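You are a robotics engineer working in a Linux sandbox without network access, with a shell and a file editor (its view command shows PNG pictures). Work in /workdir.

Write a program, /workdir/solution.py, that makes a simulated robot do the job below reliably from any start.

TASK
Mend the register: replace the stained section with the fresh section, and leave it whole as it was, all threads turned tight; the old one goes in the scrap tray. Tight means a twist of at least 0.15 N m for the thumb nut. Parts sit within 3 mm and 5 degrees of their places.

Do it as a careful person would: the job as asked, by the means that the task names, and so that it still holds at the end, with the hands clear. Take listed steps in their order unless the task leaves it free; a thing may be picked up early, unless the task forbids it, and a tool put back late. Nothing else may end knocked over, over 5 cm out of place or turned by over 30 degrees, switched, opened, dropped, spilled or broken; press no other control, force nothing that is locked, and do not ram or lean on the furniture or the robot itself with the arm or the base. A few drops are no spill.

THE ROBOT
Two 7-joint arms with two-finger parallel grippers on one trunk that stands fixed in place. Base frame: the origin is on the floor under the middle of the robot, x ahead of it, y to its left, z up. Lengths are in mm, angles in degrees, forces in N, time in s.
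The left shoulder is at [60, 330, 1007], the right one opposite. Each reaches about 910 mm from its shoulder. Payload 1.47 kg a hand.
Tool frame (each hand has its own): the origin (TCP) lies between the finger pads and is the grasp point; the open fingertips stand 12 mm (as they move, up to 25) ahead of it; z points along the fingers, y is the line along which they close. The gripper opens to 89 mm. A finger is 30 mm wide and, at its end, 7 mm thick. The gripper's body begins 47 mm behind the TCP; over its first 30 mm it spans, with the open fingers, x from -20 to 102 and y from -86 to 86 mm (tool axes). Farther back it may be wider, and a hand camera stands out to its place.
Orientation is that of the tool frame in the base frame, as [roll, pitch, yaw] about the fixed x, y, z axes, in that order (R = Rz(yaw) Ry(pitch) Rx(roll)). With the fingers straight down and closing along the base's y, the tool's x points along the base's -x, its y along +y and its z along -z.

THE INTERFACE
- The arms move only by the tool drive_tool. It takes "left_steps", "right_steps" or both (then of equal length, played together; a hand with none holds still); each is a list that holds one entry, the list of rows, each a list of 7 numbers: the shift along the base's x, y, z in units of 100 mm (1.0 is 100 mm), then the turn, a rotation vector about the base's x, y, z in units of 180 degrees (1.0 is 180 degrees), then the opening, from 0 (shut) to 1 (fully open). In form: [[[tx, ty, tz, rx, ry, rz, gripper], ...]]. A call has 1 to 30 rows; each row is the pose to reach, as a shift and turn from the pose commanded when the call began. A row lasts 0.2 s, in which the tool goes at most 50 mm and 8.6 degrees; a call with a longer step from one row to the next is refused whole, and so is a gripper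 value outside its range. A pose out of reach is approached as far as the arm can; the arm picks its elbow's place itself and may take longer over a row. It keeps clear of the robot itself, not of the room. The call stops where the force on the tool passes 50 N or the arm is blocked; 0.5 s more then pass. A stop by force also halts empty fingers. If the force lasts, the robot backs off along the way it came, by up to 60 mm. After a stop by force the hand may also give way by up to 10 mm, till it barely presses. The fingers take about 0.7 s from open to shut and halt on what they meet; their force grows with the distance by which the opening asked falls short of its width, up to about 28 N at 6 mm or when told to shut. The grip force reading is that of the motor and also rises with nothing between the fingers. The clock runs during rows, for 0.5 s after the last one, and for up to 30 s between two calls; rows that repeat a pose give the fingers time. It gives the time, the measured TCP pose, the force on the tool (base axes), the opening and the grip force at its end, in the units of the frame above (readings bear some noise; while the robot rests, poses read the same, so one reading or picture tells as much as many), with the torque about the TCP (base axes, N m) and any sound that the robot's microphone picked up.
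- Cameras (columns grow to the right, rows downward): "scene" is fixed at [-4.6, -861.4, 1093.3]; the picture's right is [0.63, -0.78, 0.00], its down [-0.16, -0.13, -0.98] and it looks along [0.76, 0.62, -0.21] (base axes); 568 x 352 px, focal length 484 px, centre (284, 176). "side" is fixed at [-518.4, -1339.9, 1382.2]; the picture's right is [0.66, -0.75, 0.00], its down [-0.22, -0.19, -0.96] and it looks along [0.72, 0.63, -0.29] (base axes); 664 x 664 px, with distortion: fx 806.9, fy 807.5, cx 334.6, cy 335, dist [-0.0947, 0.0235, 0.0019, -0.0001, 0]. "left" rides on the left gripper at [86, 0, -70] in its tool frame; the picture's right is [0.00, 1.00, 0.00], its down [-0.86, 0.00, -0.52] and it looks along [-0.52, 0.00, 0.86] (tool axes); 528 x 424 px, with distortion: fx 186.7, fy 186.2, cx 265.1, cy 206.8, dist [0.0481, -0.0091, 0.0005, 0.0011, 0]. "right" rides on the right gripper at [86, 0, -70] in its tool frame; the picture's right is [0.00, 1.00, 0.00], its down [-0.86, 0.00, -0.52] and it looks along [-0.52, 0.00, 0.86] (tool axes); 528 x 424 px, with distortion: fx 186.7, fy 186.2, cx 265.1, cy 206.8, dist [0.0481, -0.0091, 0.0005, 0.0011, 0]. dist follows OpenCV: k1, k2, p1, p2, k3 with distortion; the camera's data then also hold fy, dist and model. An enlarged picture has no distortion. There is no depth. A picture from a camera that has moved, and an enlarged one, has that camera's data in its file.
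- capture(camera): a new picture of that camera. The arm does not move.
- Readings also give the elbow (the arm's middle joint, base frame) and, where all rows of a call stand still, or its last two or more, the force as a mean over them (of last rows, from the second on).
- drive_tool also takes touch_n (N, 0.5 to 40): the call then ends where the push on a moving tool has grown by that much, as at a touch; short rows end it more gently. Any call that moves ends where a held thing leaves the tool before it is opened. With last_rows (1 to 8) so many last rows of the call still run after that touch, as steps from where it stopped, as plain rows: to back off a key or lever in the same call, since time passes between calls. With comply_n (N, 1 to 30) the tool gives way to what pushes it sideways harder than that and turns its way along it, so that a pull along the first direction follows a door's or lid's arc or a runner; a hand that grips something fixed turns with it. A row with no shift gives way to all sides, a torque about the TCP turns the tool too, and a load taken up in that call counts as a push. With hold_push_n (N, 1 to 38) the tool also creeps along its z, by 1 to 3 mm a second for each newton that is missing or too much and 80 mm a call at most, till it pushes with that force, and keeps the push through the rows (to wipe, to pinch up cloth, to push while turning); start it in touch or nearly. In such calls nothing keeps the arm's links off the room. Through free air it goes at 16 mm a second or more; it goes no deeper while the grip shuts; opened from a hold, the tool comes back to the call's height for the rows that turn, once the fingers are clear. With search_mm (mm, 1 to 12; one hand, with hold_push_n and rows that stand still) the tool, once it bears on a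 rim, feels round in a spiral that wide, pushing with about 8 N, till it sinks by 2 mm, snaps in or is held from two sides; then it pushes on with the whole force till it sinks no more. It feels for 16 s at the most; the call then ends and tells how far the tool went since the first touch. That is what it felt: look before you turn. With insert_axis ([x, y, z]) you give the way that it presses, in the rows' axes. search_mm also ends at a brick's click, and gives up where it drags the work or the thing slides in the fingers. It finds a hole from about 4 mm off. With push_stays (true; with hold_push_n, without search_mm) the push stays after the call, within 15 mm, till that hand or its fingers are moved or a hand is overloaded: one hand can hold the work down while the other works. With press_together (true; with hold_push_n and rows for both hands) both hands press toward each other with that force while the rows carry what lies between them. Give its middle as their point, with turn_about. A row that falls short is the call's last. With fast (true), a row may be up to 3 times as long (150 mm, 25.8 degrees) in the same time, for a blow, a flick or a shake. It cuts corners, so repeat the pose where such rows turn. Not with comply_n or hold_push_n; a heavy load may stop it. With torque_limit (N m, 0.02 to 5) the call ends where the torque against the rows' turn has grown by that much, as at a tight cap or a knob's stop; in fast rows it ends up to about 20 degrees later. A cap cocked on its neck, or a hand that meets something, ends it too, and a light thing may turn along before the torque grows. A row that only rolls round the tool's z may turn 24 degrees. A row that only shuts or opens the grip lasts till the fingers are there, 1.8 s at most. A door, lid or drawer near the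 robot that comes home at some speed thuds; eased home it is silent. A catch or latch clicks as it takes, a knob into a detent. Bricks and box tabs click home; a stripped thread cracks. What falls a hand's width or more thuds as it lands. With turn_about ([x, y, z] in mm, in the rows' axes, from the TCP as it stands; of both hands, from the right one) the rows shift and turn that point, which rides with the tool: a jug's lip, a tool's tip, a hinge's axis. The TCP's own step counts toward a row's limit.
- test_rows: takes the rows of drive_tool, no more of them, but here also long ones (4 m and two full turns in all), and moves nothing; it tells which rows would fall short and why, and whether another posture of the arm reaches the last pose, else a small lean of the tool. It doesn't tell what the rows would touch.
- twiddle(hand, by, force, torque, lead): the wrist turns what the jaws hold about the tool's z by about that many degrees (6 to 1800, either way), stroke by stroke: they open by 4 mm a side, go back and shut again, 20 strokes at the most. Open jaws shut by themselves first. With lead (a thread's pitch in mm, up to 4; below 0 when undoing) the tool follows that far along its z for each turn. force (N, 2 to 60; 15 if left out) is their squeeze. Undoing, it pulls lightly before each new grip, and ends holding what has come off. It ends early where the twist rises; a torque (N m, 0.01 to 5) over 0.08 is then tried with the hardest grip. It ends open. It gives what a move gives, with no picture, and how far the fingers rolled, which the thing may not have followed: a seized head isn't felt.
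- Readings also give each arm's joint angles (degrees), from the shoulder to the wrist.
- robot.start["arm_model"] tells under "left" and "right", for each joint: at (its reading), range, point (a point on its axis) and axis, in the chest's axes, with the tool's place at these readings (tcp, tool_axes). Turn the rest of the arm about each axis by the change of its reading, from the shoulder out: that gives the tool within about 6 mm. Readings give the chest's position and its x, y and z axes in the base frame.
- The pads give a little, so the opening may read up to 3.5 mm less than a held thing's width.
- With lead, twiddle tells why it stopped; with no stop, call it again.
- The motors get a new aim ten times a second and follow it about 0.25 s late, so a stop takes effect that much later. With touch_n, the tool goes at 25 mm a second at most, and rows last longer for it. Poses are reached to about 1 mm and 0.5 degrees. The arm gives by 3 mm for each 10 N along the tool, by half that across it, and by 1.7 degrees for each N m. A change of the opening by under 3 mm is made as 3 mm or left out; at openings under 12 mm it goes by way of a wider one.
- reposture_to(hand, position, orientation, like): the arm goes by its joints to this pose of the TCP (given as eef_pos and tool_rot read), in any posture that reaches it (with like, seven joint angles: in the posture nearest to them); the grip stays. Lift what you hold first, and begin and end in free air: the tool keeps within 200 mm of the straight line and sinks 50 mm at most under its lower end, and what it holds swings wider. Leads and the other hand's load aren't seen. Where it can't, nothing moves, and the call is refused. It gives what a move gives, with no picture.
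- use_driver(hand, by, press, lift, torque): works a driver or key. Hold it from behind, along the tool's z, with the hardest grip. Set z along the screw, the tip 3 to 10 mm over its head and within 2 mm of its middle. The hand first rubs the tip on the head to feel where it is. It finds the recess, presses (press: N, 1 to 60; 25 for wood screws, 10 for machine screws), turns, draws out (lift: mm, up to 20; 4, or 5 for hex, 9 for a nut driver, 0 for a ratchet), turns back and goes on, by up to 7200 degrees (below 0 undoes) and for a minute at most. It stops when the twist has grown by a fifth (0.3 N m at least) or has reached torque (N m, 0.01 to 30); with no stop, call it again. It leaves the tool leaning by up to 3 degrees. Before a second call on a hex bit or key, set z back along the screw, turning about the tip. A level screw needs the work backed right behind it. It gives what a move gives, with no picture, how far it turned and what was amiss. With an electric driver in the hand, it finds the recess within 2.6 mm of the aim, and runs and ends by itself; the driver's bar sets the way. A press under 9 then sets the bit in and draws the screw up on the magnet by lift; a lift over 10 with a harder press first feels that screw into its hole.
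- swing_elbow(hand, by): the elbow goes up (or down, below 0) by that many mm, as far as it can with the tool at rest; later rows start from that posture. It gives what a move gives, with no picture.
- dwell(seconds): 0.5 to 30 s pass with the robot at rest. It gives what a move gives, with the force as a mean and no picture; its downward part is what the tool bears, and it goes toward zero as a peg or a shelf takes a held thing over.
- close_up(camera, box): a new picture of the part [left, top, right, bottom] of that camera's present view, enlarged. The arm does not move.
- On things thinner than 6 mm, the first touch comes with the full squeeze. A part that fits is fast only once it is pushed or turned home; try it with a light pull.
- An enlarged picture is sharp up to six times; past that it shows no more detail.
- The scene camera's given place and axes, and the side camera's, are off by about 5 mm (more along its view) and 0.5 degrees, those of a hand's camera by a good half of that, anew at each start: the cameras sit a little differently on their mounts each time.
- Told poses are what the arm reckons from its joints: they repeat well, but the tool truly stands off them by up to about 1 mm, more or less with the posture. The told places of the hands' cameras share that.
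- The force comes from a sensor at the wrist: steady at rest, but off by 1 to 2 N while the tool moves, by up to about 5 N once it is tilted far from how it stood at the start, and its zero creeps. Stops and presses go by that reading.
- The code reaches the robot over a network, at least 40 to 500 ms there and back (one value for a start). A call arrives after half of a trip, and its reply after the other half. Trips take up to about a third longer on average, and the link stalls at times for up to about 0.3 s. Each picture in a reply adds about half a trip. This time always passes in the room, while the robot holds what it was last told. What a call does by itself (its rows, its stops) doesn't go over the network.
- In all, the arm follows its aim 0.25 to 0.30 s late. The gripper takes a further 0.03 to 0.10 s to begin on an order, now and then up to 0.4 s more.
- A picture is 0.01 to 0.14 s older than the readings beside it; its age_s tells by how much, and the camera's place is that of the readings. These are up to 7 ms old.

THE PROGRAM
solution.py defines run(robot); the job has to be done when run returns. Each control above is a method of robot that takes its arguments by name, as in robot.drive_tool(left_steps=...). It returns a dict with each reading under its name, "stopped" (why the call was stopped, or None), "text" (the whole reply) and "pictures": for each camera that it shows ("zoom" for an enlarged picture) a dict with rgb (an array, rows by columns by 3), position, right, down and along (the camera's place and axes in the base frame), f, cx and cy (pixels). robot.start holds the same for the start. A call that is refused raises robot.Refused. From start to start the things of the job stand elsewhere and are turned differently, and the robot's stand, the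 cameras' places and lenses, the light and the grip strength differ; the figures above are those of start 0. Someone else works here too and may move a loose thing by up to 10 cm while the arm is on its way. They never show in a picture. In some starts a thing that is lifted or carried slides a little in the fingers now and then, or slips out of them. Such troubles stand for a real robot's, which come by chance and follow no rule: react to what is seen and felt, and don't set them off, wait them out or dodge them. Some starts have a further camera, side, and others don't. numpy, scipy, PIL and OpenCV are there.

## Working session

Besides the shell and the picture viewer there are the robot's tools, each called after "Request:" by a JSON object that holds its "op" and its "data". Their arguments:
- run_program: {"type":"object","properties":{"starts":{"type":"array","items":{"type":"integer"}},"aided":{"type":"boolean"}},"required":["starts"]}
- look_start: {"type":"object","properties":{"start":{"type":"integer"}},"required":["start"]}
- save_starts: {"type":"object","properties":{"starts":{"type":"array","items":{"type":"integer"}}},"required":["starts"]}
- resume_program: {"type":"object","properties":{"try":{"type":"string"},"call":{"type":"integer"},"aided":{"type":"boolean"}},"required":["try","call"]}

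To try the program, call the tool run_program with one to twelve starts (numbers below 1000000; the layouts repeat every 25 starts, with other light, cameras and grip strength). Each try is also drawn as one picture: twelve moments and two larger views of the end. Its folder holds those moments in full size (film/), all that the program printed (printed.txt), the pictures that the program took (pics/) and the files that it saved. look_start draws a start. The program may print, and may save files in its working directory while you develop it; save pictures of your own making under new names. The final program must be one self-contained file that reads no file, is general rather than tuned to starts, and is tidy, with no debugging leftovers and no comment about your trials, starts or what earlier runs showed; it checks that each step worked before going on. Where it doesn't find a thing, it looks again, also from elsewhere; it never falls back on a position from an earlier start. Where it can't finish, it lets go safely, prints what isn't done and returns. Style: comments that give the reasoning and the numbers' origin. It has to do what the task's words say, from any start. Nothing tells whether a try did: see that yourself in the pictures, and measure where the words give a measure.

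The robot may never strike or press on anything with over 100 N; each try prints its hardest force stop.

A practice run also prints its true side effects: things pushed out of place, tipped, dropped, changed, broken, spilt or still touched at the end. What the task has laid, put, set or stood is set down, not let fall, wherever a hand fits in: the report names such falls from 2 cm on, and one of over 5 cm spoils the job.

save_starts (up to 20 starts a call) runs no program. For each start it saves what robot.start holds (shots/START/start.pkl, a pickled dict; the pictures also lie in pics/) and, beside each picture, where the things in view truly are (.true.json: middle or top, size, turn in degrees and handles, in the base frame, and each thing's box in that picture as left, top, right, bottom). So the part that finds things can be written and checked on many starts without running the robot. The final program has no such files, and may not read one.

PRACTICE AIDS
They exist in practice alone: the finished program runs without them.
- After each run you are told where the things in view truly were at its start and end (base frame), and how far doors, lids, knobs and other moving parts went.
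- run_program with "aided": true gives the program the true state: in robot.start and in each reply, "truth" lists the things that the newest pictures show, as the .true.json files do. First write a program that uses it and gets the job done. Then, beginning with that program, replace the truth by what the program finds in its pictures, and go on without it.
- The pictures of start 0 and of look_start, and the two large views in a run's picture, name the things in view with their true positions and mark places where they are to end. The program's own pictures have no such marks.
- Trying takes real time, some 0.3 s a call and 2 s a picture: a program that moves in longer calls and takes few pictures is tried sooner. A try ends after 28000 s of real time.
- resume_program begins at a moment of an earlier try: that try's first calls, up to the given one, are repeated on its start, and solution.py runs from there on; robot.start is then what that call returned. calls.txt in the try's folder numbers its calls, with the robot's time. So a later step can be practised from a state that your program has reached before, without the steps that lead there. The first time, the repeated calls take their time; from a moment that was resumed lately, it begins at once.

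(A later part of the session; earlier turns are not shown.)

```bash
cd /workdir && sed -n 1,420p src/e_bench.py
```

```text
# --------------------------------------------------------------------------- the bench

TRIES = 8
EASY_SPAN = 675.0           # from the shoulder: an upright hand works here with 35 mm to spare
PLAY = 6.0                  # between a thing and each open finger
STRAY = 130.0               # how far to look for a thing that someone may have moved by 100 mm


def room(thing, places, yaw, others):
    """Free space round the thing if it lay there. Tall neighbours count as nearer: the fingers widen upward."""
    return np.min([thing.apart(places, yaw, other, pose) - other.size[2] / 4 for other, pose in others], 0)


class Bench:
    """The things on the work board, and how they are found, picked up and set down."""

    def __init__(self, robot):
        self.robot = robot
        self.arms = [Arm(robot, "right"), Arm(robot, "left")]
        self.board = Thing("work board", (620, 330, 0), [Outline(rectangle(620, 330), 0, PALE, piece=40)])
        self.tray = Thing("scrap tray", (220, 100, 25), [Outline(rectangle(220, 100), 25, RED, RED)])
        self.board.blocks = [(0, 0, 620, 330, -1), (0, 0, np.inf, np.inf, -1 - BOARD_THICKNESS)]
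        self.tray.blocks = [(0, 0, 220, 100, TRAY_FLOOR), *((x, 0, 6, 100, 25) for x in (-107, 107)),
                            *((0, y, 220, 6, 25) for y in (-47, 47))]
        self.register = Thing("register", (170, 56, POST_TOP), [])
        self.cover = Thing("cover", (170, 56, 8), face("cover", 8, DARK) + holes(8))
        self.stained = Thing("stained section", (168, 55, 9), face("stained section", 9, ANY) + holes(9))
        self.fresh = Thing("fresh section", (168, 55, 9), face("fresh section", 9, ANY) + holes(9, (0, 0, -1)))
        # A nut has twelve flats, 23.2 mm across. Held 4 mm up, the fingertips stay off the cover.
        nut_shape = [Outline(circle(11.6), 11, ANY, BRASS), Outline(circle(3.3, n=8), 11, ANY)]
        self.nuts = [Thing("thumb nut", (24, 24, 11), nut_shape, 4, Pose(at(foot, NUT_SEAT))) for foot in POSTS]
        self.things = [self.register, self.tray, self.fresh, self.cover, self.stained, *self.nuts]
        self.posts = []
        self.reseat(self.stained, Pose(SECTION_SEAT * UP))
        self.reseat(self.cover, Pose(COVER_SEAT * UP))
        self.reserved = {}      # places kept free for things that are yet to be laid there
        self.blocked = []       # poses on the way to which the fingers have met something

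    def reseat(self, part, seat):
        """Note a part's seat in the register, or None, and what follows for how the register looks and is held."""
        part.seat = seat
        name, top = next(((plate.name, plate.seat.p[2] + plate.size[2])
                          for plate in (self.cover, self.stained, self.fresh) if plate.seat),
                         ("yellow section", SECTION_SEAT))
        self.posts = [Post(foot, top) for foot in POSTS]
        self.register.shape = face(name, top, DARK) + [post for post, nut in zip(self.posts, self.nuts) if not nut.seat]
        self.register.blocks = [(0, 0, 170, 56, top), *((x, y, 6, 6, POST_TOP) for x, y, _ in POSTS),
                                *((*nut.seat.p[:2], 24, 24, nut.seat.p[2] + 11) for nut in self.nuts if nut.seat)]
        # Unless both nuts hold it together, it has to be taken by its back board.
        self.register.grip_height = 30 if all(nut.seat for nut in self.nuts) else 2

    def use(self, arm):
        """One hand works over the board at a time."""
        for other in self.arms:
            if other is not arm or arm.swivel > 45:
                other.retire()
        return arm

    def nearest_arm(self, p):
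        return min(self.arms, key=lambda arm: arm.span(p))

    # ---- room

    def lying(self, *but):
        """The things that lie by themselves, each with its pose."""
        return [(thing, thing.pose) for thing in self.things if thing.pose and not thing.seat and thing not in but]

    def inside(self, places):
        """How far places lie within the board's ends, and within its sides."""
        return (self.board.size / 2 - np.abs(self.board.pose.inv()(places)))[..., :2]

    def merit(self, thing, places, yaw, arms, but=None):
        """How good these places are for the thing: roomy, well on the board and in easy reach, all in mm."""
        taken = self.lying(thing, but) + [item for item in self.reserved.items() if item[0] is not thing]
        space, inside = room(thing, places, yaw, taken), self.inside(places)
        extents = [thing.extent(self.board.pose.yaw + turn - yaw) for turn in (0, 90)]
        overhang = np.maximum(np.add(extents, 5) - inside, 0).sum(-1)
        unsafe = np.maximum(25 - inside.min(-1), 0) + np.maximum(10 - space, 0)
        too_far = np.array([np.maximum(arm.span(places) - EASY_SPAN, 0) for arm in arms])
        return (np.minimum(space, 20) + 0.5 * np.minimum(space, 40) - 0.3 * overhang - 8 * unsafe
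                - np.sum(0.3 * too_far + 3 * np.clip(too_far - 25, 0, 30), 0))

    def free_place(self, thing, near, yaws, arms, but=None):
        """The best pose on a grid over the board, and its merit; among equals, the nearest and the first yaw."""
        places = self.board.pose(box_corners(*(np.arange(-half, half, 5) for half in self.board.size[:2] / 2), [0]))
        merits = np.array([self.merit(thing, places, yaw, arms, but) - 0.3 * k for k, yaw in enumerate(yaws)])
        merits -= 0.06 * np.linalg.norm((places - near)[:, :2], axis=1)
        k, best = np.unravel_index(np.argmax(merits), merits.shape)
        return Pose(places[best], yaws[k]), merits[k, best]

    # ---- finding

    def survey(self):
        """Find the things, feel the board's height, and calibrate each camera on the thing nearest to it."""
        eyes = self.look_over()
        self.feel_board()
        for thing, eye in eyes.items():     # along the line of sight, to the true height
            sight = thing.pose(thing.shape[0].z * UP) - eye
            thing.pose = thing.pose.shifted(sight / sight[2] * (self.arms[0].floor - thing.pose.p[2]))
        for arm in reversed(self.arms):
            self.calibrate(arm, min(self.lying(), key=lambda item: arm.span(item[1].p))[0])

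    def look_over(self):
        """Find the board and what lies on it, roughly, from about 300 mm over a bench of common height.
        Gives the place from which each was seen."""
        eyes = {}
        for x, y in (540, -45), (480, 60), (580, -150):
            for arm in sorted(self.arms, key=lambda arm: -arm.side * y):
                place = np.array([x, y + 155 * arm.side, 1030.0])
                # With the wrist near the end of its range, the camera looks ahead past the fingers.
                arm.travel(hand_pose(np.r_[place, arm.azimuth(place) + 28 * arm.side, 0, -14]))
            views = [arm.view() for arm in self.arms]
            for thing in self.register, self.board, self.tray, self.fresh:
                if thing in eyes:
                    continue
                # The two cameras do not agree yet, so each is asked alone.
                pose, share, view = max(((*self.spot_from_afar(view, thing), view) for view in views),
                                        key=lambda found: found[1])
                if share < FOUND:
                    break
                thing.pose, eyes[thing] = pose, view.camera.p
            else:
                return eyes
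        raise Mishap(f"the {thing.name} is not to be seen")

    def spot_from_afar(self, view, thing):
        """The register is the plainest to see, so its height tells the board from the table's edges."""
        ahead = 720, -60
        if thing is self.register:
            return spot([view], thing.shape, [at(ahead, z) for z in range(710, 791, 20)], 500, LEVEL)
        height = self.register.pose.p[2]
        if thing is self.board:
            return spot([view], thing.shape, [at(ahead, height + doubt) for doubt in (-10, 0, 10)], 250, LEVEL,
                        lambda pose: abs(pose.p[2] - height) < 18)
        return spot([view], thing.shape, [self.board.pose.p, at(self.board.pose.p, height)], 400, LEVEL,
                    lambda pose: self.inside(pose.p).min() > -40)

    def feel_board(self):
        """Each hand touches a bare place; if they disagree, one has come down on something else."""
        heights = []
        for arm in self.arms:
            place = self.free_place(self.nuts[0], self.board.pose.p + [-100, 70 * arm.side, 0], [0], [arm])[0].p
            arm.floor = place[2]
            heights.append(self.use(arm).feel_height(place, 25))
        if None in heights or np.ptp(heights) > 3:
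            raise Mishap("the height of the work board is uncertain")
        for arm, height in zip(self.arms, heights):
            arm.floor = height

    def as_felt(self, arm, pose):
        """The arms reckon heights up to 1 mm apart; what lies on the board lies where this one felt it."""
        return pose.level(arm.floor) if abs(pose.p[2] - arm.floor) < 2.5 and pose.tilt < 2.5 else pose

    def spot_near(self, views, thing, centres, radius, give=FLAT):
        """Search on and by the board, but not where the thing's twin or some other thing is known to be."""
        def allowed(pose):
            middle = pose([7, 0, thing.size[2] / 2])    # just off a nut's bore, which may have a post in it
            return self.inside(middle).min() > -120 and all(other.depth(middle) < 0 for other, _ in self.lying(thing))

        return spot(views, thing.shape, centres, radius, give, allowed)

    def look(self, arm, thing):
        """Measure the thing from where the hand is; tells whether it shows about where it was expected."""
        view, last = arm.view(thing.corners(margin=22)), self.as_felt(arm, thing.pose)
        pose, share = fit([view], thing.shape, last, 10)
        reversed_pose, reversed_share = fit([view], thing.shape, pose.turned(180))
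        if reversed_share > share + 0.08:
            pose, share = reversed_pose, reversed_share
        if share < FOUND:
            return False
        if share < SURE:
            other, other_share = self.spot_near([arm.view()], thing, [last.p], STRAY)
            if other_share > share and not other.close_to(pose, 3, 360 if thing in self.nuts else 3):
                return False
        thing.pose = pose
        return True

    def glance(self, arm, but):
        """Note if someone has moved one of the other things in view."""
        view = arm.view()
        for thing, last in self.lying(but):
            if not thing.lost and fit([view], thing.shape, last, 8)[1] < FOUND:
                pose, share = self.spot_near([view], thing, [last.p], STRAY)
                if share >= SURE and self.inside(pose.p).min() > -20:
                    thing.pose = pose

    def look_around(self, arm, centre, height, count, points=None):
        """Views of a place from several sides, by rolling the wrist from the nearer end of its range."""
        views = []
        for roll in np.linspace(-135, 135, count) * (1 if arm.roll() < 0 else -1):
            yaw = arm.mid_yaw(centre) + roll
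            arm.travel(upright(at(centre, arm.floor + height) + 25 * heading(yaw), yaw))
            views.append(arm.view(points))
        return views

    def search(self, thing):
        """Look for a thing first where it was last, then over either half of the board and over its middle."""
        places = [thing.pose.p, *self.board.pose([[-160, 0, 0], [160, 0, 0], [0, 0, 0]])]
        for _ in range(len(places) + 1):
            place = places.pop(0)
            arm = self.use(self.nearest_arm(place))
            views = self.look_around(arm, place, 190, 3)
            pose, share = self.spot_near(views, thing, [at(place, arm.floor)], 200)
            if share < 0.9:
                # It may have fallen onto or against something, or off the board. Freer fits have to show more.
                levels = [at(place, arm.floor + height) for height in np.linspace(-BOARD_THICKNESS, POST_TOP, 6)]
                fallen = self.spot_near(views, thing, levels, 160, LEVEL if thing in self.nuts else FALLEN)
                if fallen[1] > share + 0.08:
                    pose, share = fallen
            if share < FOUND:
                places.append(place)
            elif np.linalg.norm((pose.p - place)[:2]) > 70:     # too far off to be measured well
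                places.insert(0, pose.p)
            else:
                thing.pose, thing.lost = self.as_felt(arm, pose), False
                return
        raise Mishap(f"the {thing.name} is not to be seen")

    def approach(self, thing, plan):
        """Hover over a thing until it is seen where it was expected. plan() gives an arm, the hand's pose
        in the thing's axes and whatever else it decides; the last plan is returned, with that pose in base axes."""
        subject = self.register if thing.seat else thing

        def planned():
            if thing.seat:
                thing.pose = self.register.pose * thing.seat
            arm, hold, *rest = plan()
            return arm, thing.pose * hold, rest

        for _ in range(5):
            if subject.lost:
                self.search(subject)
            arm, pose, rest = planned()
            self.use(arm).travel(pose.nudged([0, 0, -60, 0, 0, 0]).shifted(30 * UP))
            self.glance(arm, subject)
            if not self.look(arm, subject):
                self.search(subject)
                self.use(arm).travel(pose.shifted(90 * UP))
            now_arm, now_pose, rest = planned()
            if now_arm is arm and now_pose.close_to(pose, 12, 10):
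                return arm, now_pose, *rest
        raise Mishap(f"the {thing.name} does not stay in its place")

    def inspect(self, thing, arm=None):
        """Only look at a thing, with this or the nearer hand upright and lengthwise over it."""
        def plan():
            looker = arm or self.nearest_arm(thing.pose.p)
            roll, holds = np.clip(looker.roll(), -60, 60), [upright(50 * UP, turn) for turn in (0, 180)]
            return looker, min(holds, key=lambda hold: abs(looker.roll(thing.pose * hold) - roll))

        return self.approach(thing, plan)[0]

    def calibrate(self, arm, thing):
        """Learn how the camera sits on the hand: seen from four sides, a thing must be in one place on the board."""
        views = self.look_around(self.use(arm), thing.pose.p, 140, 4, thing.corners(margin=25))
        spotted = {view: spot([view], thing.shape, [thing.pose.p], 30, LEVEL) for view in views}
        seen = {view: pose for view, (pose, share) in spotted.items() if share >= FOUND}
        if len(seen) < 3:
            raise Mishap(f"the {thing.name} does not show from all sides")
        # First only the thing's place and the camera's shift, to bring the edges within reach of the full fit.
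        rows = np.vstack([np.c_[np.eye(3, 2), -view.camera.R.as_matrix()] for view in seen])
        misses = np.concatenate([pose.p - arm.floor * UP for pose in seen.values()])
        place, shift = np.split(np.linalg.lstsq(rows, misses, rcond=None)[0], [2])
        pose = Pose(at(place, arm.floor), max(spotted.values(), key=lambda found: found[1])[0].yaw)
        mount = arm.mount + np.r_[shift, 0, 0, 0]
        for _ in range(2):
            pose, share = fit(list(seen), thing.shape, pose, mount=mount)
        if share < SURE:
            raise Mishap(f"the {arm.name} camera's views of the {thing.name} disagree")
        arm.mount, thing.pose = mount, pose

    # ---- handling

    def fingers_fit(self, thing, hand, gap, play):
        points = hand(finger_points(gap, play))
        return all(other.depth(points) < -0.5 for other, _ in [(self.board, None), *self.lying(thing)])

    def holds(self, thing, exact):
        """Grips across the thing, the plainest first: a cost, the roll that the pads give it, and the hand's pose on it.

        Far things are reached by leaning the hand, hemmed-in ones by taking them nearer an end or higher up,
        and sloping ones by canting the hand toward their slope. Not all of these set a thing down exactly."""
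        slope = np.degrees(np.arcsin(thing.pose.R.apply([0, 1, 0])[2]))
        if thing.pose.tilt > (3 if exact else 40):
            return
        leans = range(-10, 31, 5)
        if thing in self.nuts:      # leaning fingers reach down to a nut only with their lower corner
            turns = range(0, 360, 30 if exact else 10)
            sets = [(-lean / 3, lean) for lean in leans] + ([] if exact else [(-10, 0), (10, 0)])
        else:
            farthest = 40 if exact or thing is self.register else 60
            turns, sets = (0, 180), product(range(-farthest, farthest + 1, 20), leans)
        skews = [slope - np.sign(slope) * cant for cant in (0, 10, 20, 30) if cant <= abs(slope)]
        grips = [(12 * abs(lean) + 0.3 * lean ** 2 + 5 * abs(along) + 0.5 * skew ** 2 + 120 * higher,
                  turn, along, lean, skew, higher)
                 for turn, (along, lean), skew, higher in product(turns, sets, skews, (0, 3))]
        low_edge = Pose([0, -np.sign(slope) * thing.size[1] / 2, thing.grip_height + 6])
        for cost, turn, along, lean, skew, higher in sorted(grips):
            roll = low_edge.nudged([0, 0, 0, -skew, 0, 0]) * low_edge.inv()
            point = at(along * heading(turn), thing.grip_height + higher)
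            yield cost, roll, roll * tips_at(point, turn, lean, thing.size[1])

    def choose_hold(self, thing, goals=()):
        """The plainest grip that an arm can take now and keep at one of the goals: arm, hold, roll and goal."""
        least, choice = np.inf, None
        for cost, roll, hold in self.holds(thing, exact=bool(goals or thing.seat)):
            if cost > least:
                break
            pose = thing.pose * hold
            cost += 150 * sum(pose.close_to(other, 10, 8) for other in self.blocked)
            for arm, goal in product(self.arms, goals or [thing.pose]):
                stretch = max(arm.stretch(pose), arm.stretch(goal * hold))
                if stretch <= STRETCH_LIMIT:
                    rolls = np.array([arm.roll(pose), arm.roll(goal * hold)])
                    strain = max(stretch - 590, 0) + 2 * np.maximum(np.abs(rolls) - 150, 0).sum()
                    total = cost + strain + 0.05 * (np.linalg.norm(pose.p - arm.hand.p) + abs(rolls[0] - arm.roll()))
                    if total < least and (thing.seat or self.fingers_fit(thing, pose, thing.size[1], PLAY)):
                        least, choice = total, (arm, hold, roll, goal)
        return choice

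    def descend(self, arm, thing, pose, gap):
        """Come down to a pose at the thing, by touch from above its tallest neighbour; tells if that was cut short."""
        top = max(thing.corners()[:, 2].max() + 12, arm.floor + self.headroom(thing, thing.pose))
        arm.aim_gap = gap
        self.blocked.append(pose)
        arm.settle(pose.shifted((top - pose(finger_points(gap, 0))[:, 2].min()) * UP))
        touched = arm.lower(pose.p[2])
        if touched and arm.hand.p[2] > pose.p[2] + 3:
            thing.lost = thing.pose.tilt > 3
            raise Mishap(f"the fingers met something on their way to the {thing.name}")
        self.blocked.pop()
        return touched

    def reach_for(self, thing, goals=()):
        """Bring the open fingers down on either side of a thing; gives the arm and the goal that suits its grip."""
        def plan():
            choice = self.choose_hold(thing, goals) or self.choose_hold(thing)
            if not choice:
                raise Mishap(f"the fingers cannot get at the {thing.name}")
            return choice

        arm, pose, roll, goal = self.approach(thing, plan)
        if goals and goal not in goals:
            raise Mishap(f"no hand reaches both the {thing.name} and its place")
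        self.descend(arm, thing, pose, thing.size[1] + 2 * PLAY)
        thing.pose = thing.pose * roll
        return arm, goal

    def check_shut(self, arm, thing):
        """The opening may read well under the thing's width: the pads give, and may hold it aslant."""
        if not 0.7 * thing.size[1] < arm.gap < thing.size[1] + 3:
            thing.lost = not thing.seat
            raise Mishap(f"the {thing.name} is not between the fingers")

    def pick(self, thing, goals=()):
        arm, goal = self.reach_for(thing, goals)
        arm.fingers(0)
        self.check_shut(arm, thing)
        self.lift(arm, thing)
        return arm, goal

    def lift(self, arm, thing):
        """Raise a gripped thing straight up until it is free of whatever it lay in."""
        grip = arm.hand.inv() * thing.pose
        # The pads have centred it between them and turned it square to them.
        askew = wrap(grip.yaw, 30 if thing in self.nuts else 180)
        arm.grip = Pose(grip.p * [1, 0, 1], R=Rot.from_euler("z", -askew, degrees=True) * grip.R)
        arm.held = thing
        self.reseat(thing, None)
        rise = arm.floor + self.headroom(thing, thing.pose) - thing.corners()[:, 2].min()
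        # The heaviest thing, the register, weighs under 3 N; much more means that it has caught.
        if arm.shift(max(rise, 8) * UP, step=5, touch_n=10):
            raise Mishap(f"the {thing.name} does not come free")
        self.check_grip(arm)

    def check_grip(self, arm):
        """See how the thing lies in the fingers: it may have slid, or have been moved just before they shut."""
        thing, expected = arm.held, arm.hand * arm.grip
        view = arm.view(thing.corners(expected, margin=20), mask_load=False)
        give, farthest, droops = (FLAT, 12, [0]) if thing in self.nuts else (HELD, 96, [0, -12, 12])
        best_share, arm.grip_seen = FOUND, False
        for slide, droop in product(sorted(range(-farthest, farthest + 1, 12), key=abs), droops):
            pose, _ = fit([view], thing.shape, expected.nudged([slide, 0, 0, 0, droop, 0]), 6, give)
            pose, share = fit([view], thing.shape, pose, 0, give)
            if share >= best_share:
                arm.grip, best_share, arm.grip_seen = arm.hand.inv() * pose, share, True
            if share >= SURE:
                return

    def headroom(self, thing, pose):
        """How high over the board the thing has to be to pass this pose."""
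        near = [other for other, place in self.lying(thing) if thing.apart(pose.p, pose.yaw, other, place) < 25]
        return 12 + max([0, *(other.corners()[:, 2].max() - self.board.pose.p[2] for other in near)])

    def carry(self, arm, goal):
        """Take the held thing to above its goal, no higher than need be, since it may slip."""
        thing, end = arm.held, arm.stance(arm.drawn_in(goal * arm.grip.inv()), roll=0)
        end[2] = arm.aim[2]
        stances = [arm.aim, *arm.route(end, 30)]
        poses = [hand_pose(stance) * arm.grip for stance in stances]
        hang = end[2] - min(thing.corners(pose)[:, 2].min() for pose in poses)
        needs = [arm.floor + hang + self.headroom(thing, pose) for pose in poses]
        for height, leg in groupby(zip(np.maximum(needs[:-1], needs[1:]), stances[1:]), key=lambda row: row[0]):
            if abs(height - arm.aim[2]) > 3:
                arm.shift((height - arm.aim[2]) * UP, step=20)
            arm.play([np.r_[stance[:2], arm.aim[2], stance[3:]] for _, stance in leg])

    def let_go(self, arm):
        thing, arm.held = arm.held, None
        thing.pose = arm.hand * arm.grip
        self.reserved.pop(thing, None)
        arm.fingers(thing.size[1] + 9)      # the tray has room for little more
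        arm.rise()

    def line_up(self, arm, goal):
        """Hold the thing exactly over its goal; gives the pose in which the hand will have it there."""
        self.carry(arm, goal)
        self.check_grip(arm)
        pose = goal * arm.grip.inv()
        arm.settle(Pose(at(pose.p, arm.aim[2]), R=pose.R))
```

```bash
cd /workdir && sed -n 420,560p src/e_bench.py; cat src/f_job.py
```

```text
        arm.settle(Pose(at(pose.p, arm.aim[2]), R=pose.R))
        return pose

    def set_down(self, arm, goal):
        """Lower the held thing until it is felt to bear, only then open, and see that it lies there."""
        thing, goal = arm.held, self.as_felt(arm, goal)
        pose = self.line_up(arm, goal)
        if not arm.lower(pose.p[2] - 12) or arm.hand.p[2] > pose.p[2] + 12:
            raise Mishap(f"the {thing.name} does not come to rest where it should")
        self.let_go(arm)
        thing.lost = abs(thing.pose.p[2] - goal.p[2]) > 4
        thing.pose = thing.pose.level(goal.p[2])
        if thing.lost or not self.look(arm, thing):
            thing.lost = True
            self.search(thing)

    def park(self, arm, goals=()):
        """Lay the held thing on a free place; if it can be, on one from which a hand can take it to a goal."""
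        thing, now = arm.held, arm.hand * arm.grip
        arms = {arm, *(self.nearest_arm(goal.p) for goal in goals if arm.span(goal.p) > EASY_SPAN + 30)}
        widest = 0 if thing in self.nuts else 90 if np.hypot(*arm.aim[4:]) < 12 else 30
        options = []
        for turn in range(-widest, widest + 1, 15):
            if turn == 0 or abs(arm.roll() + turn) < 155:
                thing.pose, merit = self.free_place(thing, now.p, [now.yaw + turn], arms)
                suits = len(arms) > 1 and self.choose_hold(thing, goals) is not None
                options.append((merit - 0.04 * abs(turn) + 100 * suits, thing.pose))
        self.set_down(arm, max(options, key=lambda option: option[0])[1])

    def shift_to(self, thing, goals):
        """Move a thing to one of these places on the board, unless something has been put there meanwhile."""
        self.fetch(thing, goals)
        arm, goal = self.pick(thing, goals)
        if min(thing.apart(goal.p, goal.yaw, *other) for other in self.lying(thing)) < 5:
            raise Mishap(f"the place for the {thing.name} is taken")
        self.set_down(arm, goal)

    def choose_shove(self, thing):
        """Where to set both fingertips behind the thing, as upright and as near the middle of a side as reach
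        and room allow, to slide it toward more of both. Gives the arm, its pose on the thing, the gap and the way."""
        arm, heights = self.nearest_arm(thing.pose.p), thing.corners()[:, 2]
        flat, options = thing.pose.level(heights.min()), []
        holds = [tips_at(np.array([along * thing.size[0], 0, 4]), 0, 0, thing.size[1]) for along in (-0.3, 0, 0.3)]

        def promise(way):
            free = any(self.fingers_fit(thing, flat.shifted(way) * hold, thing.size[1], PLAY) for hold in holds)
            spaces = room(thing, np.linspace(flat.p, flat.p + way, 6), flat.yaw, self.lying(thing))
            crush = max(min(spaces[0], 0) - spaces.min(), 0)
            return self.merit(thing, flat.p + way, flat.yaw, [arm]) + 150 * free - 30 * crush - np.linalg.norm(way)

        for turn in 0, 90, 180, 270:
            ahead, breadth = flat.turned(turn), 2 * thing.extent(turn + 90)
            # The fingers' friction lets the way stray by 30 degrees.
            ways = [length * heading(ahead.yaw + stray) for length in (55, 90) for stray in (0, -15, 15, -30, 30)]
            merits, gap = np.array([promise(way) for way in ways]), max(0.28 * breadth, 12)
            for lean, aside in product(range(0, 56, 5), np.linspace(-0.33, 0.33, 9) * breadth):
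                # Leaning fingers have to pass the thing's upper edge on their way down.
                behind = 3 + (np.ptp(heights) - 3) * np.tan(np.radians(lean)) + 15 * np.cos(np.radians(lean))
                pose = ahead * tips_at(np.array([-thing.extent(turn) - behind, aside, 3.0]), 0, lean, gap)
                cost = 100 * max(arm.stretch(pose) - STRETCH_LIMIT, 0) + lean + abs(aside) - 10 * merits.max()
                cost += 0 if self.fingers_fit(thing, pose, gap, 0) else 5000
                options.append((cost, arm, thing.pose.inv() * pose, gap, ways[np.argmax(merits)]))
        return min(options, key=lambda option: option[0])[1:]

    def shove(self, thing):
        """Slide a thing that lies too far off, or too close to another, to be gripped."""
        arm, pose, gap, way = self.approach(thing, lambda: self.choose_shove(thing))
        if self.choose_hold(thing):     # from close by, there turns out to be no need
            return
        if self.descend(arm, thing, pose, gap):
            arm.shift(1.5 * UP)
        start = arm.hand.p
        arm.shift(way, step=5, touch_n=8)
        thing.pose, thing.lost = thing.pose.shifted(at(arm.hand.p - start, 0)), thing.pose.tilt > 3
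        arm.shift(-0.08 * way + 6 * UP)
        arm.rise()

    def fetch(self, thing, goals=(), lean=30):
        """Get a loose thing to lie flat on the bench, where a hand that leans no more than this can take it
        to a goal; gives that arm."""
        for _ in range(8):
            if thing.seat:
                thing.pose = self.register.pose * thing.seat
            elif thing.lost:
                self.search(thing)
            flat = thing.pose.tilt <= 3 and thing.pose.p[2] < self.board.pose.p[2] + 3
            choice = self.choose_hold(thing, goals)
            if (flat or thing.seat) and choice and choice[1].tilt > 179 - lean:
                return choice[0]
            if self.choose_hold(thing):
                self.park(self.pick(thing)[0], goals)
            else:
                self.shove(thing)
        raise Mishap(f"the {thing.name} cannot be brought within reach")

    # ---- setbacks

    def clear_hands(self):
        """Lay down what a failed step has left in a hand, and draw the fingers out of the work."""
        for arm in self.arms:
            if arm.held:
                self.park(arm)
            elif arm.aim_gap == 0:
                arm.fingers(arm.gap + 9)
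            arm.rise()

    def persist(self, step, *arguments):
        for _ in range(TRIES):
            try:
                self.clear_hands()
                return step(*arguments)
            except (Mishap, self.robot.Refused) as mishap:
                reason = str(mishap)
                print(f"Setback: {reason}.")
        raise Stuck(reason)

    def withdraw(self):
        """Leave with empty hands. A thing that cannot be laid on a free place is lowered where it is."""
        with suppress(Mishap, self.robot.Refused):
            self.clear_hands()
        for arm in self.arms:
            with suppress(Mishap, self.robot.Refused):
                if arm.held:
                    arm.lower(arm.floor)
                    self.let_go(arm)
                arm.retire()


# --------------------------------------------------------------------------- the job

STROKE = 270.0      # fits the wrist's range, and as a multiple of 30 leaves the nut's flats facing the pads
SEATED = 0.08       # twist that tells a seated nut from a running one: four times the sensor's noise
TIGHT = 0.21        # the 0.15 asked for, with room for that noise and for the friction of the push
WELL_TIGHT = 0.27   # leaves no doubt; a little over this, the pads slip round the nut
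# Left alone, the register turns with a nut from a twist of 0.1 to 0.15 on, and each newton of push holds it
# for about 0.03 more. Arm and pads yield 0.6 mm to a newton, so to push, the hand is aimed this much too low.
LIGHT_PUSH, FIRM_PUSH = 2.5, 5.5


class Repair(Bench):
    def __init__(self, robot):
        super().__init__(robot)
        self.home = None        # where the register was found
        self.station = None     # the best place that there was for working on it

    # ---- laying out

    def workable(self):
        """Both hands reach the register's middle upright, and one of them each post."""
        pose = self.register.pose
        if self.station and pose.close_to(self.station, 8, 5):
            return True
        return (all(arm.span(pose.p) < EASY_SPAN + 30 for arm in self.arms)
                and all(self.nearest_arm(p).span(p) < EASY_SPAN + 25 for p in pose(POSTS))
                and self.inside(pose(POSTS)).min() > 15 and pose.close_to(pose.level(self.board.pose.p[2]), 3, 3))

    def draw_up_register(self):
        """Set the register crosswise between the arms, unless it stands well already."""
        register = self.register
        if register.lost:
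            self.search(register)
        if not self.home or not self.workable():
            self.inspect(register)
            self.home = self.home or register.pose
        if self.workable():
            return
        crosswise = register.pose.yaw + wrap(90 - register.pose.yaw, 180)
        wishes = register, at((600, 0), 0), crosswise + np.array([0, -15, 15]), self.arms
        goal, merit = self.free_place(*wishes)
        best, best_merit = self.free_place(*wishes, but=self.fresh)
        if merit < best_merit - 20:         # the fresh section lies on the only good place
            goal = self.reserved[register] = best
            self.park(self.pick(self.fresh)[0])
        self.station = goal
        self.shift_to(register, [goal])

    def sight_in(self, arm):
        """An arm's own error changes with its posture, so calibrate again where the fine work is done."""
        self.draw_up_register()
        self.inspect(self.register, arm)
        self.calibrate(arm, self.register)

    def place_for_cover(self):
        pose = self.register.pose
        yaws = pose.yaw + np.array(sorted(range(-75, 91, 15), key=abs))
        places = [self.free_place(self.cover, pose.p, yaws, [arm]) for arm in self.arms]
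        return max(places, key=lambda found: found[1])[0]

    def lay_out(self):
        """Get the fresh section to hand, and keep the nuts from taking the room that the cover needs."""
        self.fetch(self.fresh, [self.register.pose], lean=0)
        self.reserved[self.cover] = self.place_for_cover()

    def put_back(self):
        """Return the register to where it stood, or just beside that if the tray has come too near."""
        register = self.register
        if register.lost:
            self.search(register)
        shifts = box_corners(*[range(-30, 31, 5)] * 2, [0])
        space = room(register, self.home.p + shifts, self.home.yaw, self.lying(register))
        goal = self.home.shifted(shifts[np.argmax(np.minimum(space, 5) - 0.1 * np.linalg.norm(shifts, axis=1))])
        for _ in range(2):
            if not register.pose.close_to(goal, 2.5, 1.5):
                self.shift_to(register, [goal])
        if not register.pose.close_to(goal, 15, 15):
            raise Mishap("the register is not where it stood")

    # ---- turning the nuts

    def regrip(self, arm, nut, direction, shut=True):
        """Ease the push, open, roll the wrist back for a stroke in this direction, and shut on two flats again."""
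        height = arm.floor + nut.seat.p[2] + nut.grip_height + tip_length(nut.size[1])
        yaw = arm.mid_yaw(nut.pose.p) - direction * STROKE / 2
        goal = np.r_[at(nut.pose.p, height), yaw + wrap(arm.aim[3] - yaw, 30), 0, 0]
        stances = np.array([arm.aim, arm.aim, *arm.route(goal, 5), goal])
        stances[:, 2] = height
        wide = nut.size[1] + 9
        arm.play(stances, [arm.aim_gap] + [wide] * (len(stances) - 2) + [0 if shut else wide])
        if shut:
            self.check_shut(arm, nut)

    def turn_nut(self, arm, nut, by, push=0.0, **options):
        """Push, and roll the wrist with the nut along its thread; tells whether a limit ended that."""
        # A stop takes effect 0.3 s late, so the last turns go at half the pace that a row allows.
        rows = int(np.ceil(abs(by) / (22.5 if nut.seat.p[2] > NUT_SEAT + 1.5 else 12)))
        start, screw = arm.aim - [0, 0, push, 0, 0, 0], np.array([0, 0, THREAD_PITCH / 360, 1, 0, 0])
        stopped = arm.play([start + screw * angle for angle in np.linspace(0, by, rows + 1)], **options)
        nut.seat.p[2] = np.clip(nut.seat.p[2] + screw[2] * (arm.aim[3] - start[3]), NUT_SEAT, NUT_FREE)
        return stopped

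    def tighten(self, arm, nut):
        """Turn a seated nut on in small steps; tells whether it came tight, or else still runs freely.

        A twist that stops growing means that the register turns along, so each new grip pushes harder."""
        twists = []
        for push in FIRM_PUSH * np.array([1.0, 1.4, 1.8]):
            self.regrip(arm, nut, -1, shut=False)
            tare, height, tight = arm.twist, arm.aim[2], False
            arm.fingers(0)
            for more in [push] + [0.4] * 5:     # the pads creep down the nut as they turn it
                if not tight:
                    self.turn_nut(arm, nut, -12, more)
                    twists.append(arm.twist - tare)
                    tight = twists[-1] >= WELL_TIGHT or sum(twist >= TIGHT for twist in twists) >= 3
            arm.shift((height - arm.aim[2]) * UP)
            if tight or max(twists) < SEATED:
                return tight
        raise Mishap("a thumb nut does not take the full twist")

    def feel_nut(self, nut):
        """Feel how high the nut sits on its post, if it is there."""
        arm = self.inspect(nut)
        top = arm.feel_height(at(nut.pose.p, arm.floor + NUT_SEAT + nut.size[2]), 9)
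        nut.lost = top is None
        self.reseat(nut, None if nut.lost else nut.seat.level(top - arm.floor - nut.size[2]))

    # ---- taking apart

    def take_nut_off(self, nut):
        if nut.seat:
            self.draw_up_register()
            self.unscrew(nut)
        self.fetch(nut)
        if room(nut, nut.pose.p, 0, self.lying(nut)) < 5:       # it has fallen where it is in the way
            self.park(self.pick(nut)[0])

    def unscrew(self, nut):
        arm, _ = self.reach_for(nut)
        tare, seated = arm.weigh(), True
        for _ in range(18):     # twice the strokes that the thread is long
            self.regrip(arm, nut, 1)
            self.turn_nut(arm, nut, STROKE, FIRM_PUSH if seated else 0)
            seated = abs(arm.twist) > SEATED
            if nut.seat.p[2] >= NUT_FREE and not seated:
                # A free nut weighs 0.35 N; one that still holds lifts the register's end with over 1.6 N.
                arm.shift(3 * UP)
                if arm.weigh() - tare < 1.1:
                    nut.pose = Pose(arm.hand((tip_length(arm.gap) + nut.grip_height) * UP), arm.aim[3])
                    self.lift(arm, nut)
                    return self.park(arm)
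        raise Mishap("a thumb nut does not come off")

    def take_cover_off(self):
        cover = self.cover
        if cover.seat:
            self.draw_up_register()
        elif cover.lost:
            self.search(cover)
        if cover.seat or room(cover, cover.pose.p, cover.pose.yaw, self.lying(cover)) < 5:
            place = self.place_for_cover()
            self.shift_to(cover, [place, place.turned(180)])

    def scrapped(self):
        """Whether the stained section lies wholly inside the tray."""
        tray, stained = self.tray, self.stained
        return not stained.seat and np.all(np.abs(tray.pose.inv()(stained.corners())) < tray.size * [0.5, 0.5, 1])

    def scrap_stained(self):
        stained, tray = self.stained, self.tray
        if stained.seat:
            self.draw_up_register()
        elif stained.lost:
            self.search(stained)
        self.inspect(tray)
        goals = [tray.pose.turned(turn).shifted(TRAY_FLOOR * UP) for turn in (0, 180)]
        if not self.scrapped():
            self.fetch(stained, goals)
            arm, goal = self.pick(stained, goals)
            if not tray.pose.close_to(goals[0], 12, 6):
                raise Mishap("the scrap tray has been moved")
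            self.set_down(arm, goal)
            self.look(arm, tray)
        if not self.scrapped():
            raise Mishap("the stained section is not in the scrap tray")

    # ---- putting together

    def measure_posts(self, arm, indices):
        """Refine the register's pose by its posts, on which the layers lie with 0.8 mm of play; tells if they show.

        Where their ends glare, only those show, which is half of their edges."""
        posts, last = [self.posts[k] for k in indices], self.register.pose
        views = arm.details([last(at(post.foot, (post.z + POST_TOP) / 2)) for post in posts])
        pose, share = fit(views, posts, last, 0, SNUG if len(posts) > 1 else np.r_[SNUG[:5], 0.01])
        seen = share >= 0.4 and pose.close_to(last, 2, 2)
        self.register.pose = pose if seen else last
        return seen

    def take_up(self, part, seats, indices):
        """Pick up a part for one of these seats. A load hides the posts, so the hand measures them first."""
        def goals():
            return [self.register.pose * seat for seat in seats]

        self.fetch(part)        # it may have fallen onto the register
        self.draw_up_register()
        arm = self.inspect(self.register, self.fetch(part, goals(), lean=0))
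        if not self.workable():
            raise Mishap("the register has been moved")
        self.measure_posts(arm, indices)
        return self.pick(part, goals())[0]

    def slip_over_posts(self, arm, goal):
        """Lower the held part over the posts to its goal. It may catch on their tips, and on a shoulder lower down."""
        pose = self.line_up(arm, goal)
        if not arm.grip_seen:
            raise Mishap(f"the {arm.held.name} has shifted in the fingers")
        on_tips = pose.p[2] + arm.floor + POST_TOP - goal.p[2]
        too_low, too_high = pose.p[2] - 4, min(on_tips - 2, pose.p[2] + 3.5)
        arm.lower(too_low - 3)
        for _ in range(3):
            if arm.hand.p[2] > too_high:
                arm.feel_for_hole()
        if not too_low < arm.hand.p[2] < too_high:
            raise Mishap(f"the {arm.held.name} does not go over the posts")

    def put_plate_on(self, plate, height):
        seat = Pose(height * UP)
        arm = self.take_up(plate, [seat], (0, 1))
        self.slip_over_posts(arm, self.register.pose * seat)
        self.let_go(arm)
        self.reseat(plate, seat)
        if not (self.look(arm, self.register) and self.measure_posts(arm, (0, 1))):
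            self.reseat(plate, None)
            plate.lost = True
            raise Mishap(f"the posts do not show through the {plate.name}")

    def start_nut(self, nut):
        """Set the nut on the plain end of its post, with the wrist wound back, and give it its first turn."""
        index = self.nuts.index(nut)
        seat = Pose(at(POSTS[index], NUT_FREE))
        arm = self.take_up(nut, [seat.turned(turn) for turn in (0, 120, 240)], [index])
        place = self.register.pose(seat.p)
        self.slip_over_posts(arm, Pose(place, (upright(place, arm.mid_yaw(place) + STROKE / 2) * arm.grip).yaw))
        if np.hypot(*arm.grip.p[:2]) > 2.5:
            raise Mishap("the thumb nut has slid off the wrist's axis")
        arm.held = None
        self.reseat(nut, seat)
        self.turn_nut(arm, nut, -STROKE, LIGHT_PUSH)
        nut.pose = arm.hand * arm.grip
        return arm

    def put_nut_on(self, nut):
        if nut.seat:
            self.draw_up_register()
            self.feel_nut(nut)
        arm = self.reach_for(nut)[0] if nut.seat else self.start_nut(nut)
        for _ in range(18):     # twice the strokes that the thread is long
            self.regrip(arm, nut, -1)
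            seated = self.turn_nut(arm, nut, -STROKE, LIGHT_PUSH, torque_limit=SEATED) or arm.twist > SEATED
            if seated and self.tighten(arm, nut):
                break
        else:
            raise Mishap("a thumb nut does not come tight")
        self.clear_hands()
        self.feel_nut(nut)
        if nut.lost or nut.seat.p[2] > NUT_SEAT + 2:
            self.take_nut_off(nut)
            raise Mishap("a thumb nut was not down on the cover")

    def steps(self):
        return [("look over the bench", self.survey),
                ("bring the register within reach", self.draw_up_register),
                *((f"sight in the {arm.name} camera", self.sight_in, arm) for arm in self.arms),
                ("bring the fresh section within reach", self.lay_out),
                ("take the first nut off", self.take_nut_off, self.nuts[0]),
                ("take the second nut off", self.take_nut_off, self.nuts[1]),
                ("take the cover off", self.take_cover_off),
                ("put the stained section in the scrap tray", self.scrap_stained),
                ("put the fresh section in", self.put_plate_on, self.fresh, SECTION_SEAT),
                ("put the cover on", self.put_plate_on, self.cover, COVER_SEAT),
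                ("screw the first nut tight", self.put_nut_on, self.nuts[0]),
                ("screw the second nut tight", self.put_nut_on, self.nuts[1]),
                ("put the register back", self.put_back)]


def run(robot):
    job = Repair(robot)
    steps = job.steps()
    try:
        while steps:
            job.persist(*steps[0][1:])
            steps.pop(0)
        print("The register is mended.")
    except Stuck as reason:
        print(f"Giving up, because {reason}. Not done: {'; '.join(step[0] for step in steps)}.")
    job.withdraw()
```

```bash
cd /workdir && W=300 ./mi 022_start56 "not get" 14 3; cat runs/022_start56/printed.txt | cut -c1-200 | head -40
```

```text
== 022_start56 114
[100 152] l travel<ar 11 [773.3 183.4 854.7] [-179.8 -25.1 63.2] F [-0.2 0.1 0.4] g 88.9 
[102 152] fit look [102] (815.6 267.4 741.5 y-116.9) -> (815.8 266.9 741.5 y-116.9) q=1.00 
[102 152] fit look [102] (815.8 266.9 741.5 y63.1) -> (816.6 266.4 741.5 y63.1) q=0.82 
[103 154] l settle<descend<reach_for 4 [784.8 205.6 788.3] [-179.8 -25.1 63.2] F [-0.2 0.2 0.6] g 66.8 
[104 155] l lower<descend<reach_for 5 {'touch_n': 3.0} [784.9 204.9 770.0] [-179.8 -25.1 63.2] F [-0.6 0.1 0.1] g 66.8 
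[105 157] l fingers<pick<fetch 1 [784.8 204.9 770.1] [-179.8 -25.1 63.2] F [-0.5 0.2 0.1] g 54.9 
[106 158] l lift<pick<fetch 3 {'touch_n': 10} [784.5 204.9 781.8] [-179.8 -25 63.2] F [-0.3 0 -0.8] g 54.9 
[107 158] TRUTH fresh section (816 268 758) -117 0
[107 158] fit check_grip [107] (815.6 266.9 753.1 y-116.7 t0.1) -> (815.6 267.5 752.8 y-117 t0.4) q=1.00 
[107 158] fit check_grip [107] (815.6 267.5 752.8 y-117 t0.4) -> (815.6 267.5 752.8 y-117 t0.4) q=1.00 
[108 160] l carry<line_up<set_down 3 [727.8 159.3 782.9] [-179.9 -24.7 81.3] F [-0.6 0.2 -0.7] g 54.9 
[109 161] l carry<line_up<set_down 4 [727.5 159.5 845.5] [-179.8 -24.6 81.2] F [-0.3 0.2 -0.8] g 54.9 
[110 162] l carry<line_up<set_down 2 [689.6 128.3 845.8] [-179.6 -25.5 93.0] F [-0.3 0 -0.7] g 54.9 
[111 162] TRUTH fresh section (686 198 822) -87 0
[111 162] fit check_grip [111] (685.3 198.4 817.4 y-87.1 t0.1) -> (685.5 198.4 817.3 y-87.1 t0.1) q=0.97 
[111 162] fit check_grip [111] (685.5 198.4 817.3 y-87.1 t0.1) -> (685.5 198.4 817.3 y-87.1) q=0.97 
[112 164] l settle<line_up<set_down 4 [702.6 124.8 845.5] [-179.9 -25.2 93.0] F [-0.4 0 -0.4] g 54.9 ['left hand out of reach approached as far as the arm can: row 2 (row 2: the arm is stretched; short by 17 mm and 0 degrees)']
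[113 164] l settle<line_up<set_down 3 [701.9 124.5 845.5] [-179.9 -25.2 93.0] F [-0.3 0.1 -0.4] g 54.9 ['left hand out of reach approached as far as the arm can: row 1 (row 1: the arm is stretched; short by 16 mm and 0 degrees)']
[114 165] l settle<line_up<set_down 3 [702.4 123.7 844.8] [180 -25.1 93.0] F [-0.4 0.1 -0.7] g 54.9 ['left hand out of reach approached as far as the arm can: row 1 (row 1: the arm is stretched; short by 15 mm and 0 degrees)']
[114 165] MISHAP the left hand does not get to its place
[115 166] l carry<line_up<set_down 1 [692.5 130.2 844.5] [-179.5 -25.5 92.9] F [-0.7 0.3 -1.1] g 54.9 
[116 166] TRUTH fresh section (689 199 822) -87 0
[116 166] fit check_grip [116] (688.4 200.3 816 y-87.2 t0.1) -> (688.2 199.2 817 y-87.3 t0.1) q=0.97 
[116 166] fit check_grip [116] (688.2 199.2 817 y-87.3 t0.1) -> (688.2 199.2 817 y-87.3 t0.1) q=0.97 
[117 167] l settle<line_up<set_down 3 [701 125.6 845.6] [-179.6 -25.5 92.8] F [-0.4 0.2 -0.6] g 54.9 ['left hand out of reach approached as far as the arm can: row 1 (row 1: the arm is stretched; short by 10 mm and 0 degrees)']
Setback: the left hand does not get to its place.
Setback: the left hand does not get to its place.
Setback: the left hand does not get to its place.
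Setback: the left hand does not get to its place.
Setback: the left hand does not get to its place.
Setback: the left hand does not get to its place.
Setback: the left hand does not get to its place.
Setback: the left hand does not get to its place.
STUCK bring the fresh section within reach the left hand does not get to its place
sim 192.9 calls 150 real 212
```

```bash
cd /workdir && W=260 ./lg 022_start56 143 160 all | grep -v "fit "; cat src/z_dev.py; cat /tmp/x_undo.py
```

```text
[143 187] l settle<line_up<set_down 3 [700.5 124.2 842.7] [-179.7 -26 92.5] F [-0.5 0.1 -0.7] T [-0.07 -0.07 -0.03] g 54.9 ['left hand out of reach approached as far as the arm can: row 1 (row 1: the arm is stretched; short by 16 mm and 1 degrees)']
[144 188] l settle<line_up<set_down 3 [700.4 124.2 842.7] [-179.7 -26 92.5] F [-0.4 0.3 -0.6] T [-0.08 -0.06 -0.02] g 54.9 ['left hand out of reach approached as far as the arm can: row 1 (row 1: the arm is stretched; short by 16 mm and 1 degrees)']
[144 188] MISHAP the left hand does not get to its place
[145 189] l carry<line_up<set_down 1 [699.7 124.9 851.8] [-179.7 -26 92.5] F [-0.3 -0.1 -0.7] T [-0.02 -0.04 -0.03] g 54.9 
[146 190] l carry<line_up<set_down 1 [684.3 129.3 852.2] [-179.9 -29.6 92.4] F [-0.1 0 -0.7] T [-0.05 0 0.0] g 54.9 
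[147 190] TRUTH fresh section (681 200 829) -88 0
[148 191] l settle<line_up<set_down 4 [693.3 126.3 851.6] [-179.8 -29.7 92.4] F [-0.5 0.3 -1.1] T [-0.04 -0.05 -0.03] g 54.9 ['left hand out of reach approached as far as the arm can: row 1 (row 1: the arm is stretched; short by 7 mm and 0 degrees)']
[149 192] l settle<line_up<set_down 3 [693.4 126 851.7] [-179.8 -29.7 92.4] F [-0.3 0.1 -0.9] T [-0.02 -0.04 -0.03] g 54.9 ['left hand out of reach approached as far as the arm can: row 1 (row 1: the arm is stretched; short by 18 mm and 0 degrees)']
[150 193] l settle<line_up<set_down 3 [693.6 126 851.8] [-179.9 -29.6 92.4] F [-0.2 0.1 -0.9] T [-0.03 -0.03 -0.02] g 54.9 ['left hand out of reach approached as far as the arm can: row 1 (row 1: the arm is stretched; short by 18 mm and 0 degrees)']
[150 193] MISHAP the left hand does not get to its place


# ===== development logging =====
import sys,time,traceback,pickle
np.set_printoptions(precision=2,suppress=True,linewidth=200)
_LOG=[None]; _T=[0.0]; _N=[0]; _TRUTH={}; _VIEWS=[]; _FITS=[]
def log(*a):
    if _LOG[0] is None: _LOG[0]=open('log.txt','w')
    _print(f'[{_N[0]} {_T[0]:.0f}]',*a,file=_LOG[0],flush=True)
_print=print
def print(*a,**k):
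    if not str(a[0]).startswith('Setback: dropped'): _print(*a)
def _who(k=2,n=4):
    f=sys._getframe(k); out=[]
    while f and len(out)<n:
        nm=f.f_code.co_name
        if nm in('persist','_persist'): break
        if not nm.startswith(('_','<')) and nm not in('play','move','shift'): out.append(nm)
        f=f.f_back
    return '<'.join(out)
Pose.__repr__=lambda s:f'({s.p[0]:.1f} {s.p[1]:.1f} {s.p[2]:.1f} y{s.yaw:.1f}'+(f' t{s.tilt:.1f})' if s.tilt>.05 else ')')
class _Robot:
    def __init__(s,r): s.r=r; s.start=r.start; s.Refused=r.Refused
    def __getattr__(s,n):
        def _call(**k):
            _N[0]+=1
            o=getattr(s.r,n)(**k); _T[0]=o.get('t',_T[0])
            if n=='drive_tool':
                a='left' if 'left_steps' in k else 'right'
                ex=[l for l in o['text'].split('\n') if not l.startswith(('t:','left_','right_','chest','left joints','right joints','stopped'))]
                log(' ',a[0],_who(n=3),len(k[a+'_steps'][0]),{x:y for x,y in k.items() if 'steps' not in x} or '',o[a+'_eef_pos'],o[a+'_tool_rot'],'F',o[a+'_ft_force'],'T',o[a+'_ft_torque'],'g',o[a+'_finger_gap'],'J',*[round(j) for j in o[a+'_joint angles']],(o['stopped'] or '')[:60],ex or '')
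            elif o.get('truth'):
                for t in o['truth']:
                    key=t['name']; c=t.get('centre',t.get('top'))
                    val=(tuple(c),t.get('yaw'),t.get('tilt'))
                    if 'centre' not in t or key not in('register back board','register front board','thumb nut','stained section','fresh section','scrap tray'): continue
                    if val not in _TRUTH.setdefault(key,[])[-(3 if 'nut' in key else 1):]:
                        _TRUTH[key].append(val); log('      TRUTH',key,*val)
            return o
        return _call
_view=Arm.view
def _v(s,*a,**k):
    v=_view(s,*a,**k); v.n=_N[0]; open('views.txt','a').write(f'{v.n} ')
    v.meta=dict(n=v.n,arm=s.name,mount=s.mount.copy(),hand=(s.hand.p,s.hand.R.as_quat()),gap=s.gap,load=s.held.corners(s.hand*s.grip,margin=2) if s.held and k.get('mask_load',True) else None)
    return v
Arm.view=_v
_fit=fit; _spot=spot; _D=[0]
def fit(views,shape,pose,reach=0.0,give=FLAT,mount=None):
    r=_fit(views,shape,pose,reach,give,mount)
    if not _D[0]:
        log('    fit',_who(),[v.n for v in views],pose,'->',r[0],f'q={r[1]:.2f}',mount if mount is not None else '')
        _FITS.append(dict(who=_who(),views=[v.meta for v in views],shape=[(type(o).__name__,o.__dict__) for o in shape],pose=(pose.p,pose.R.as_quat()),out=(r[0].p,r[0].R.as_quat()),reach=reach,give=give,q=r[1]))
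    return r
def spot(views,shape,centres,radius,give=FLAT,*a):
    _D[0]+=1; t=time.process_time()
    try: r=_spot(views,shape,centres,radius,give,*a)
    finally: _D[0]-=1
    log('    spot',_who(),[v.n for v in views],r[0],f'q={r[1]:.2f}',f'{time.process_time()-t:.1f}s')
    _FITS.append(dict(who='spot<'+_who(),views=[v.meta for v in views],shape=[(type(o).__name__,o.__dict__) for o in shape],centres=np.array(centres),radius=radius,out=r[0] and (r[0].p,r[0].R.as_quat()),give=give,q=r[1]))
    return r
_p=Bench.persist
def _persist(s,step,*a):
    log('STEP',step.__name__,*[getattr(x,'name',x) for x in a])
    r=_p(s,step,*a)
    log('STATE',repr(dict(arms=[(float(x.floor),np.round(x.mount,3).tolist()) for x in s.arms],things=[t.pose and np.round([*t.pose.p,t.pose.yaw],2).tolist() for t in [s.board]+s.things])))
    return r
Bench.persist=_persist
_mi=Mishap.__init__
def _m(s,*a): _mi(s,*a); log('MISHAP',*a)
Mishap.__init__=_m
_run=run
def run(robot):
    t=time.time()
    try: _run(_Robot(robot))
    except Exception: log(traceback.format_exc()); print(traceback.format_exc()[-250:])
    pickle.dump(_FITS,open('fits.pkl','wb'))
    print('sim',_T[0],'calls',_N[0],'real',round(time.time()-t))

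def restore(robot,state,seats):
    robot.start.setdefault('pictures',{})
    for c in ('left','right'):
        robot.start['pictures'][c]=robot.capture(camera=c)['pictures'][c]; open('views.txt','a').write(f'{_N[0]} ')
    J=Repair(robot)
    for a,(f,m) in zip(J.arms,state['arms']): a.floor=f; a.mount=np.array(m)
    for t,p in zip([J.board]+J.things,state['things']): t.pose=p and Pose(p[:3],p[3])
    for t,c,z in zip([J.stained,J.fresh,J.cover],'sfc',[SECTION_SEAT,SECTION_SEAT,COVER_SEAT]): J.reseat(t,Pose(z*UP) if c in seats else None)
    for k,n in enumerate(J.nuts): J.reseat(n,Pose(at(POSTS[k],NUT_SEAT)) if str(k) in seats else None)
    return J

def _run(robot):
    J=Repair(robot)
    try:
        for w,*st in J.steps(): J.persist(*st)
    except Stuck as e: print('STUCK',w,e); return
    log('STEP undo')
    for nut in J.nuts[::-1]:
        J.draw_up_register()
        arm,_=J.reach_for(nut); J.regrip(arm,nut,1,shut=False); tare=arm.twist; arm.fingers(0); out=[]
        for k in range(12): J.turn_nut(arm,nut,5,0 if k else 9); out.append(round(100*(arm.twist-tare)))
        print('undo',*sorted(out)[:3]); J.clear_hands()
```

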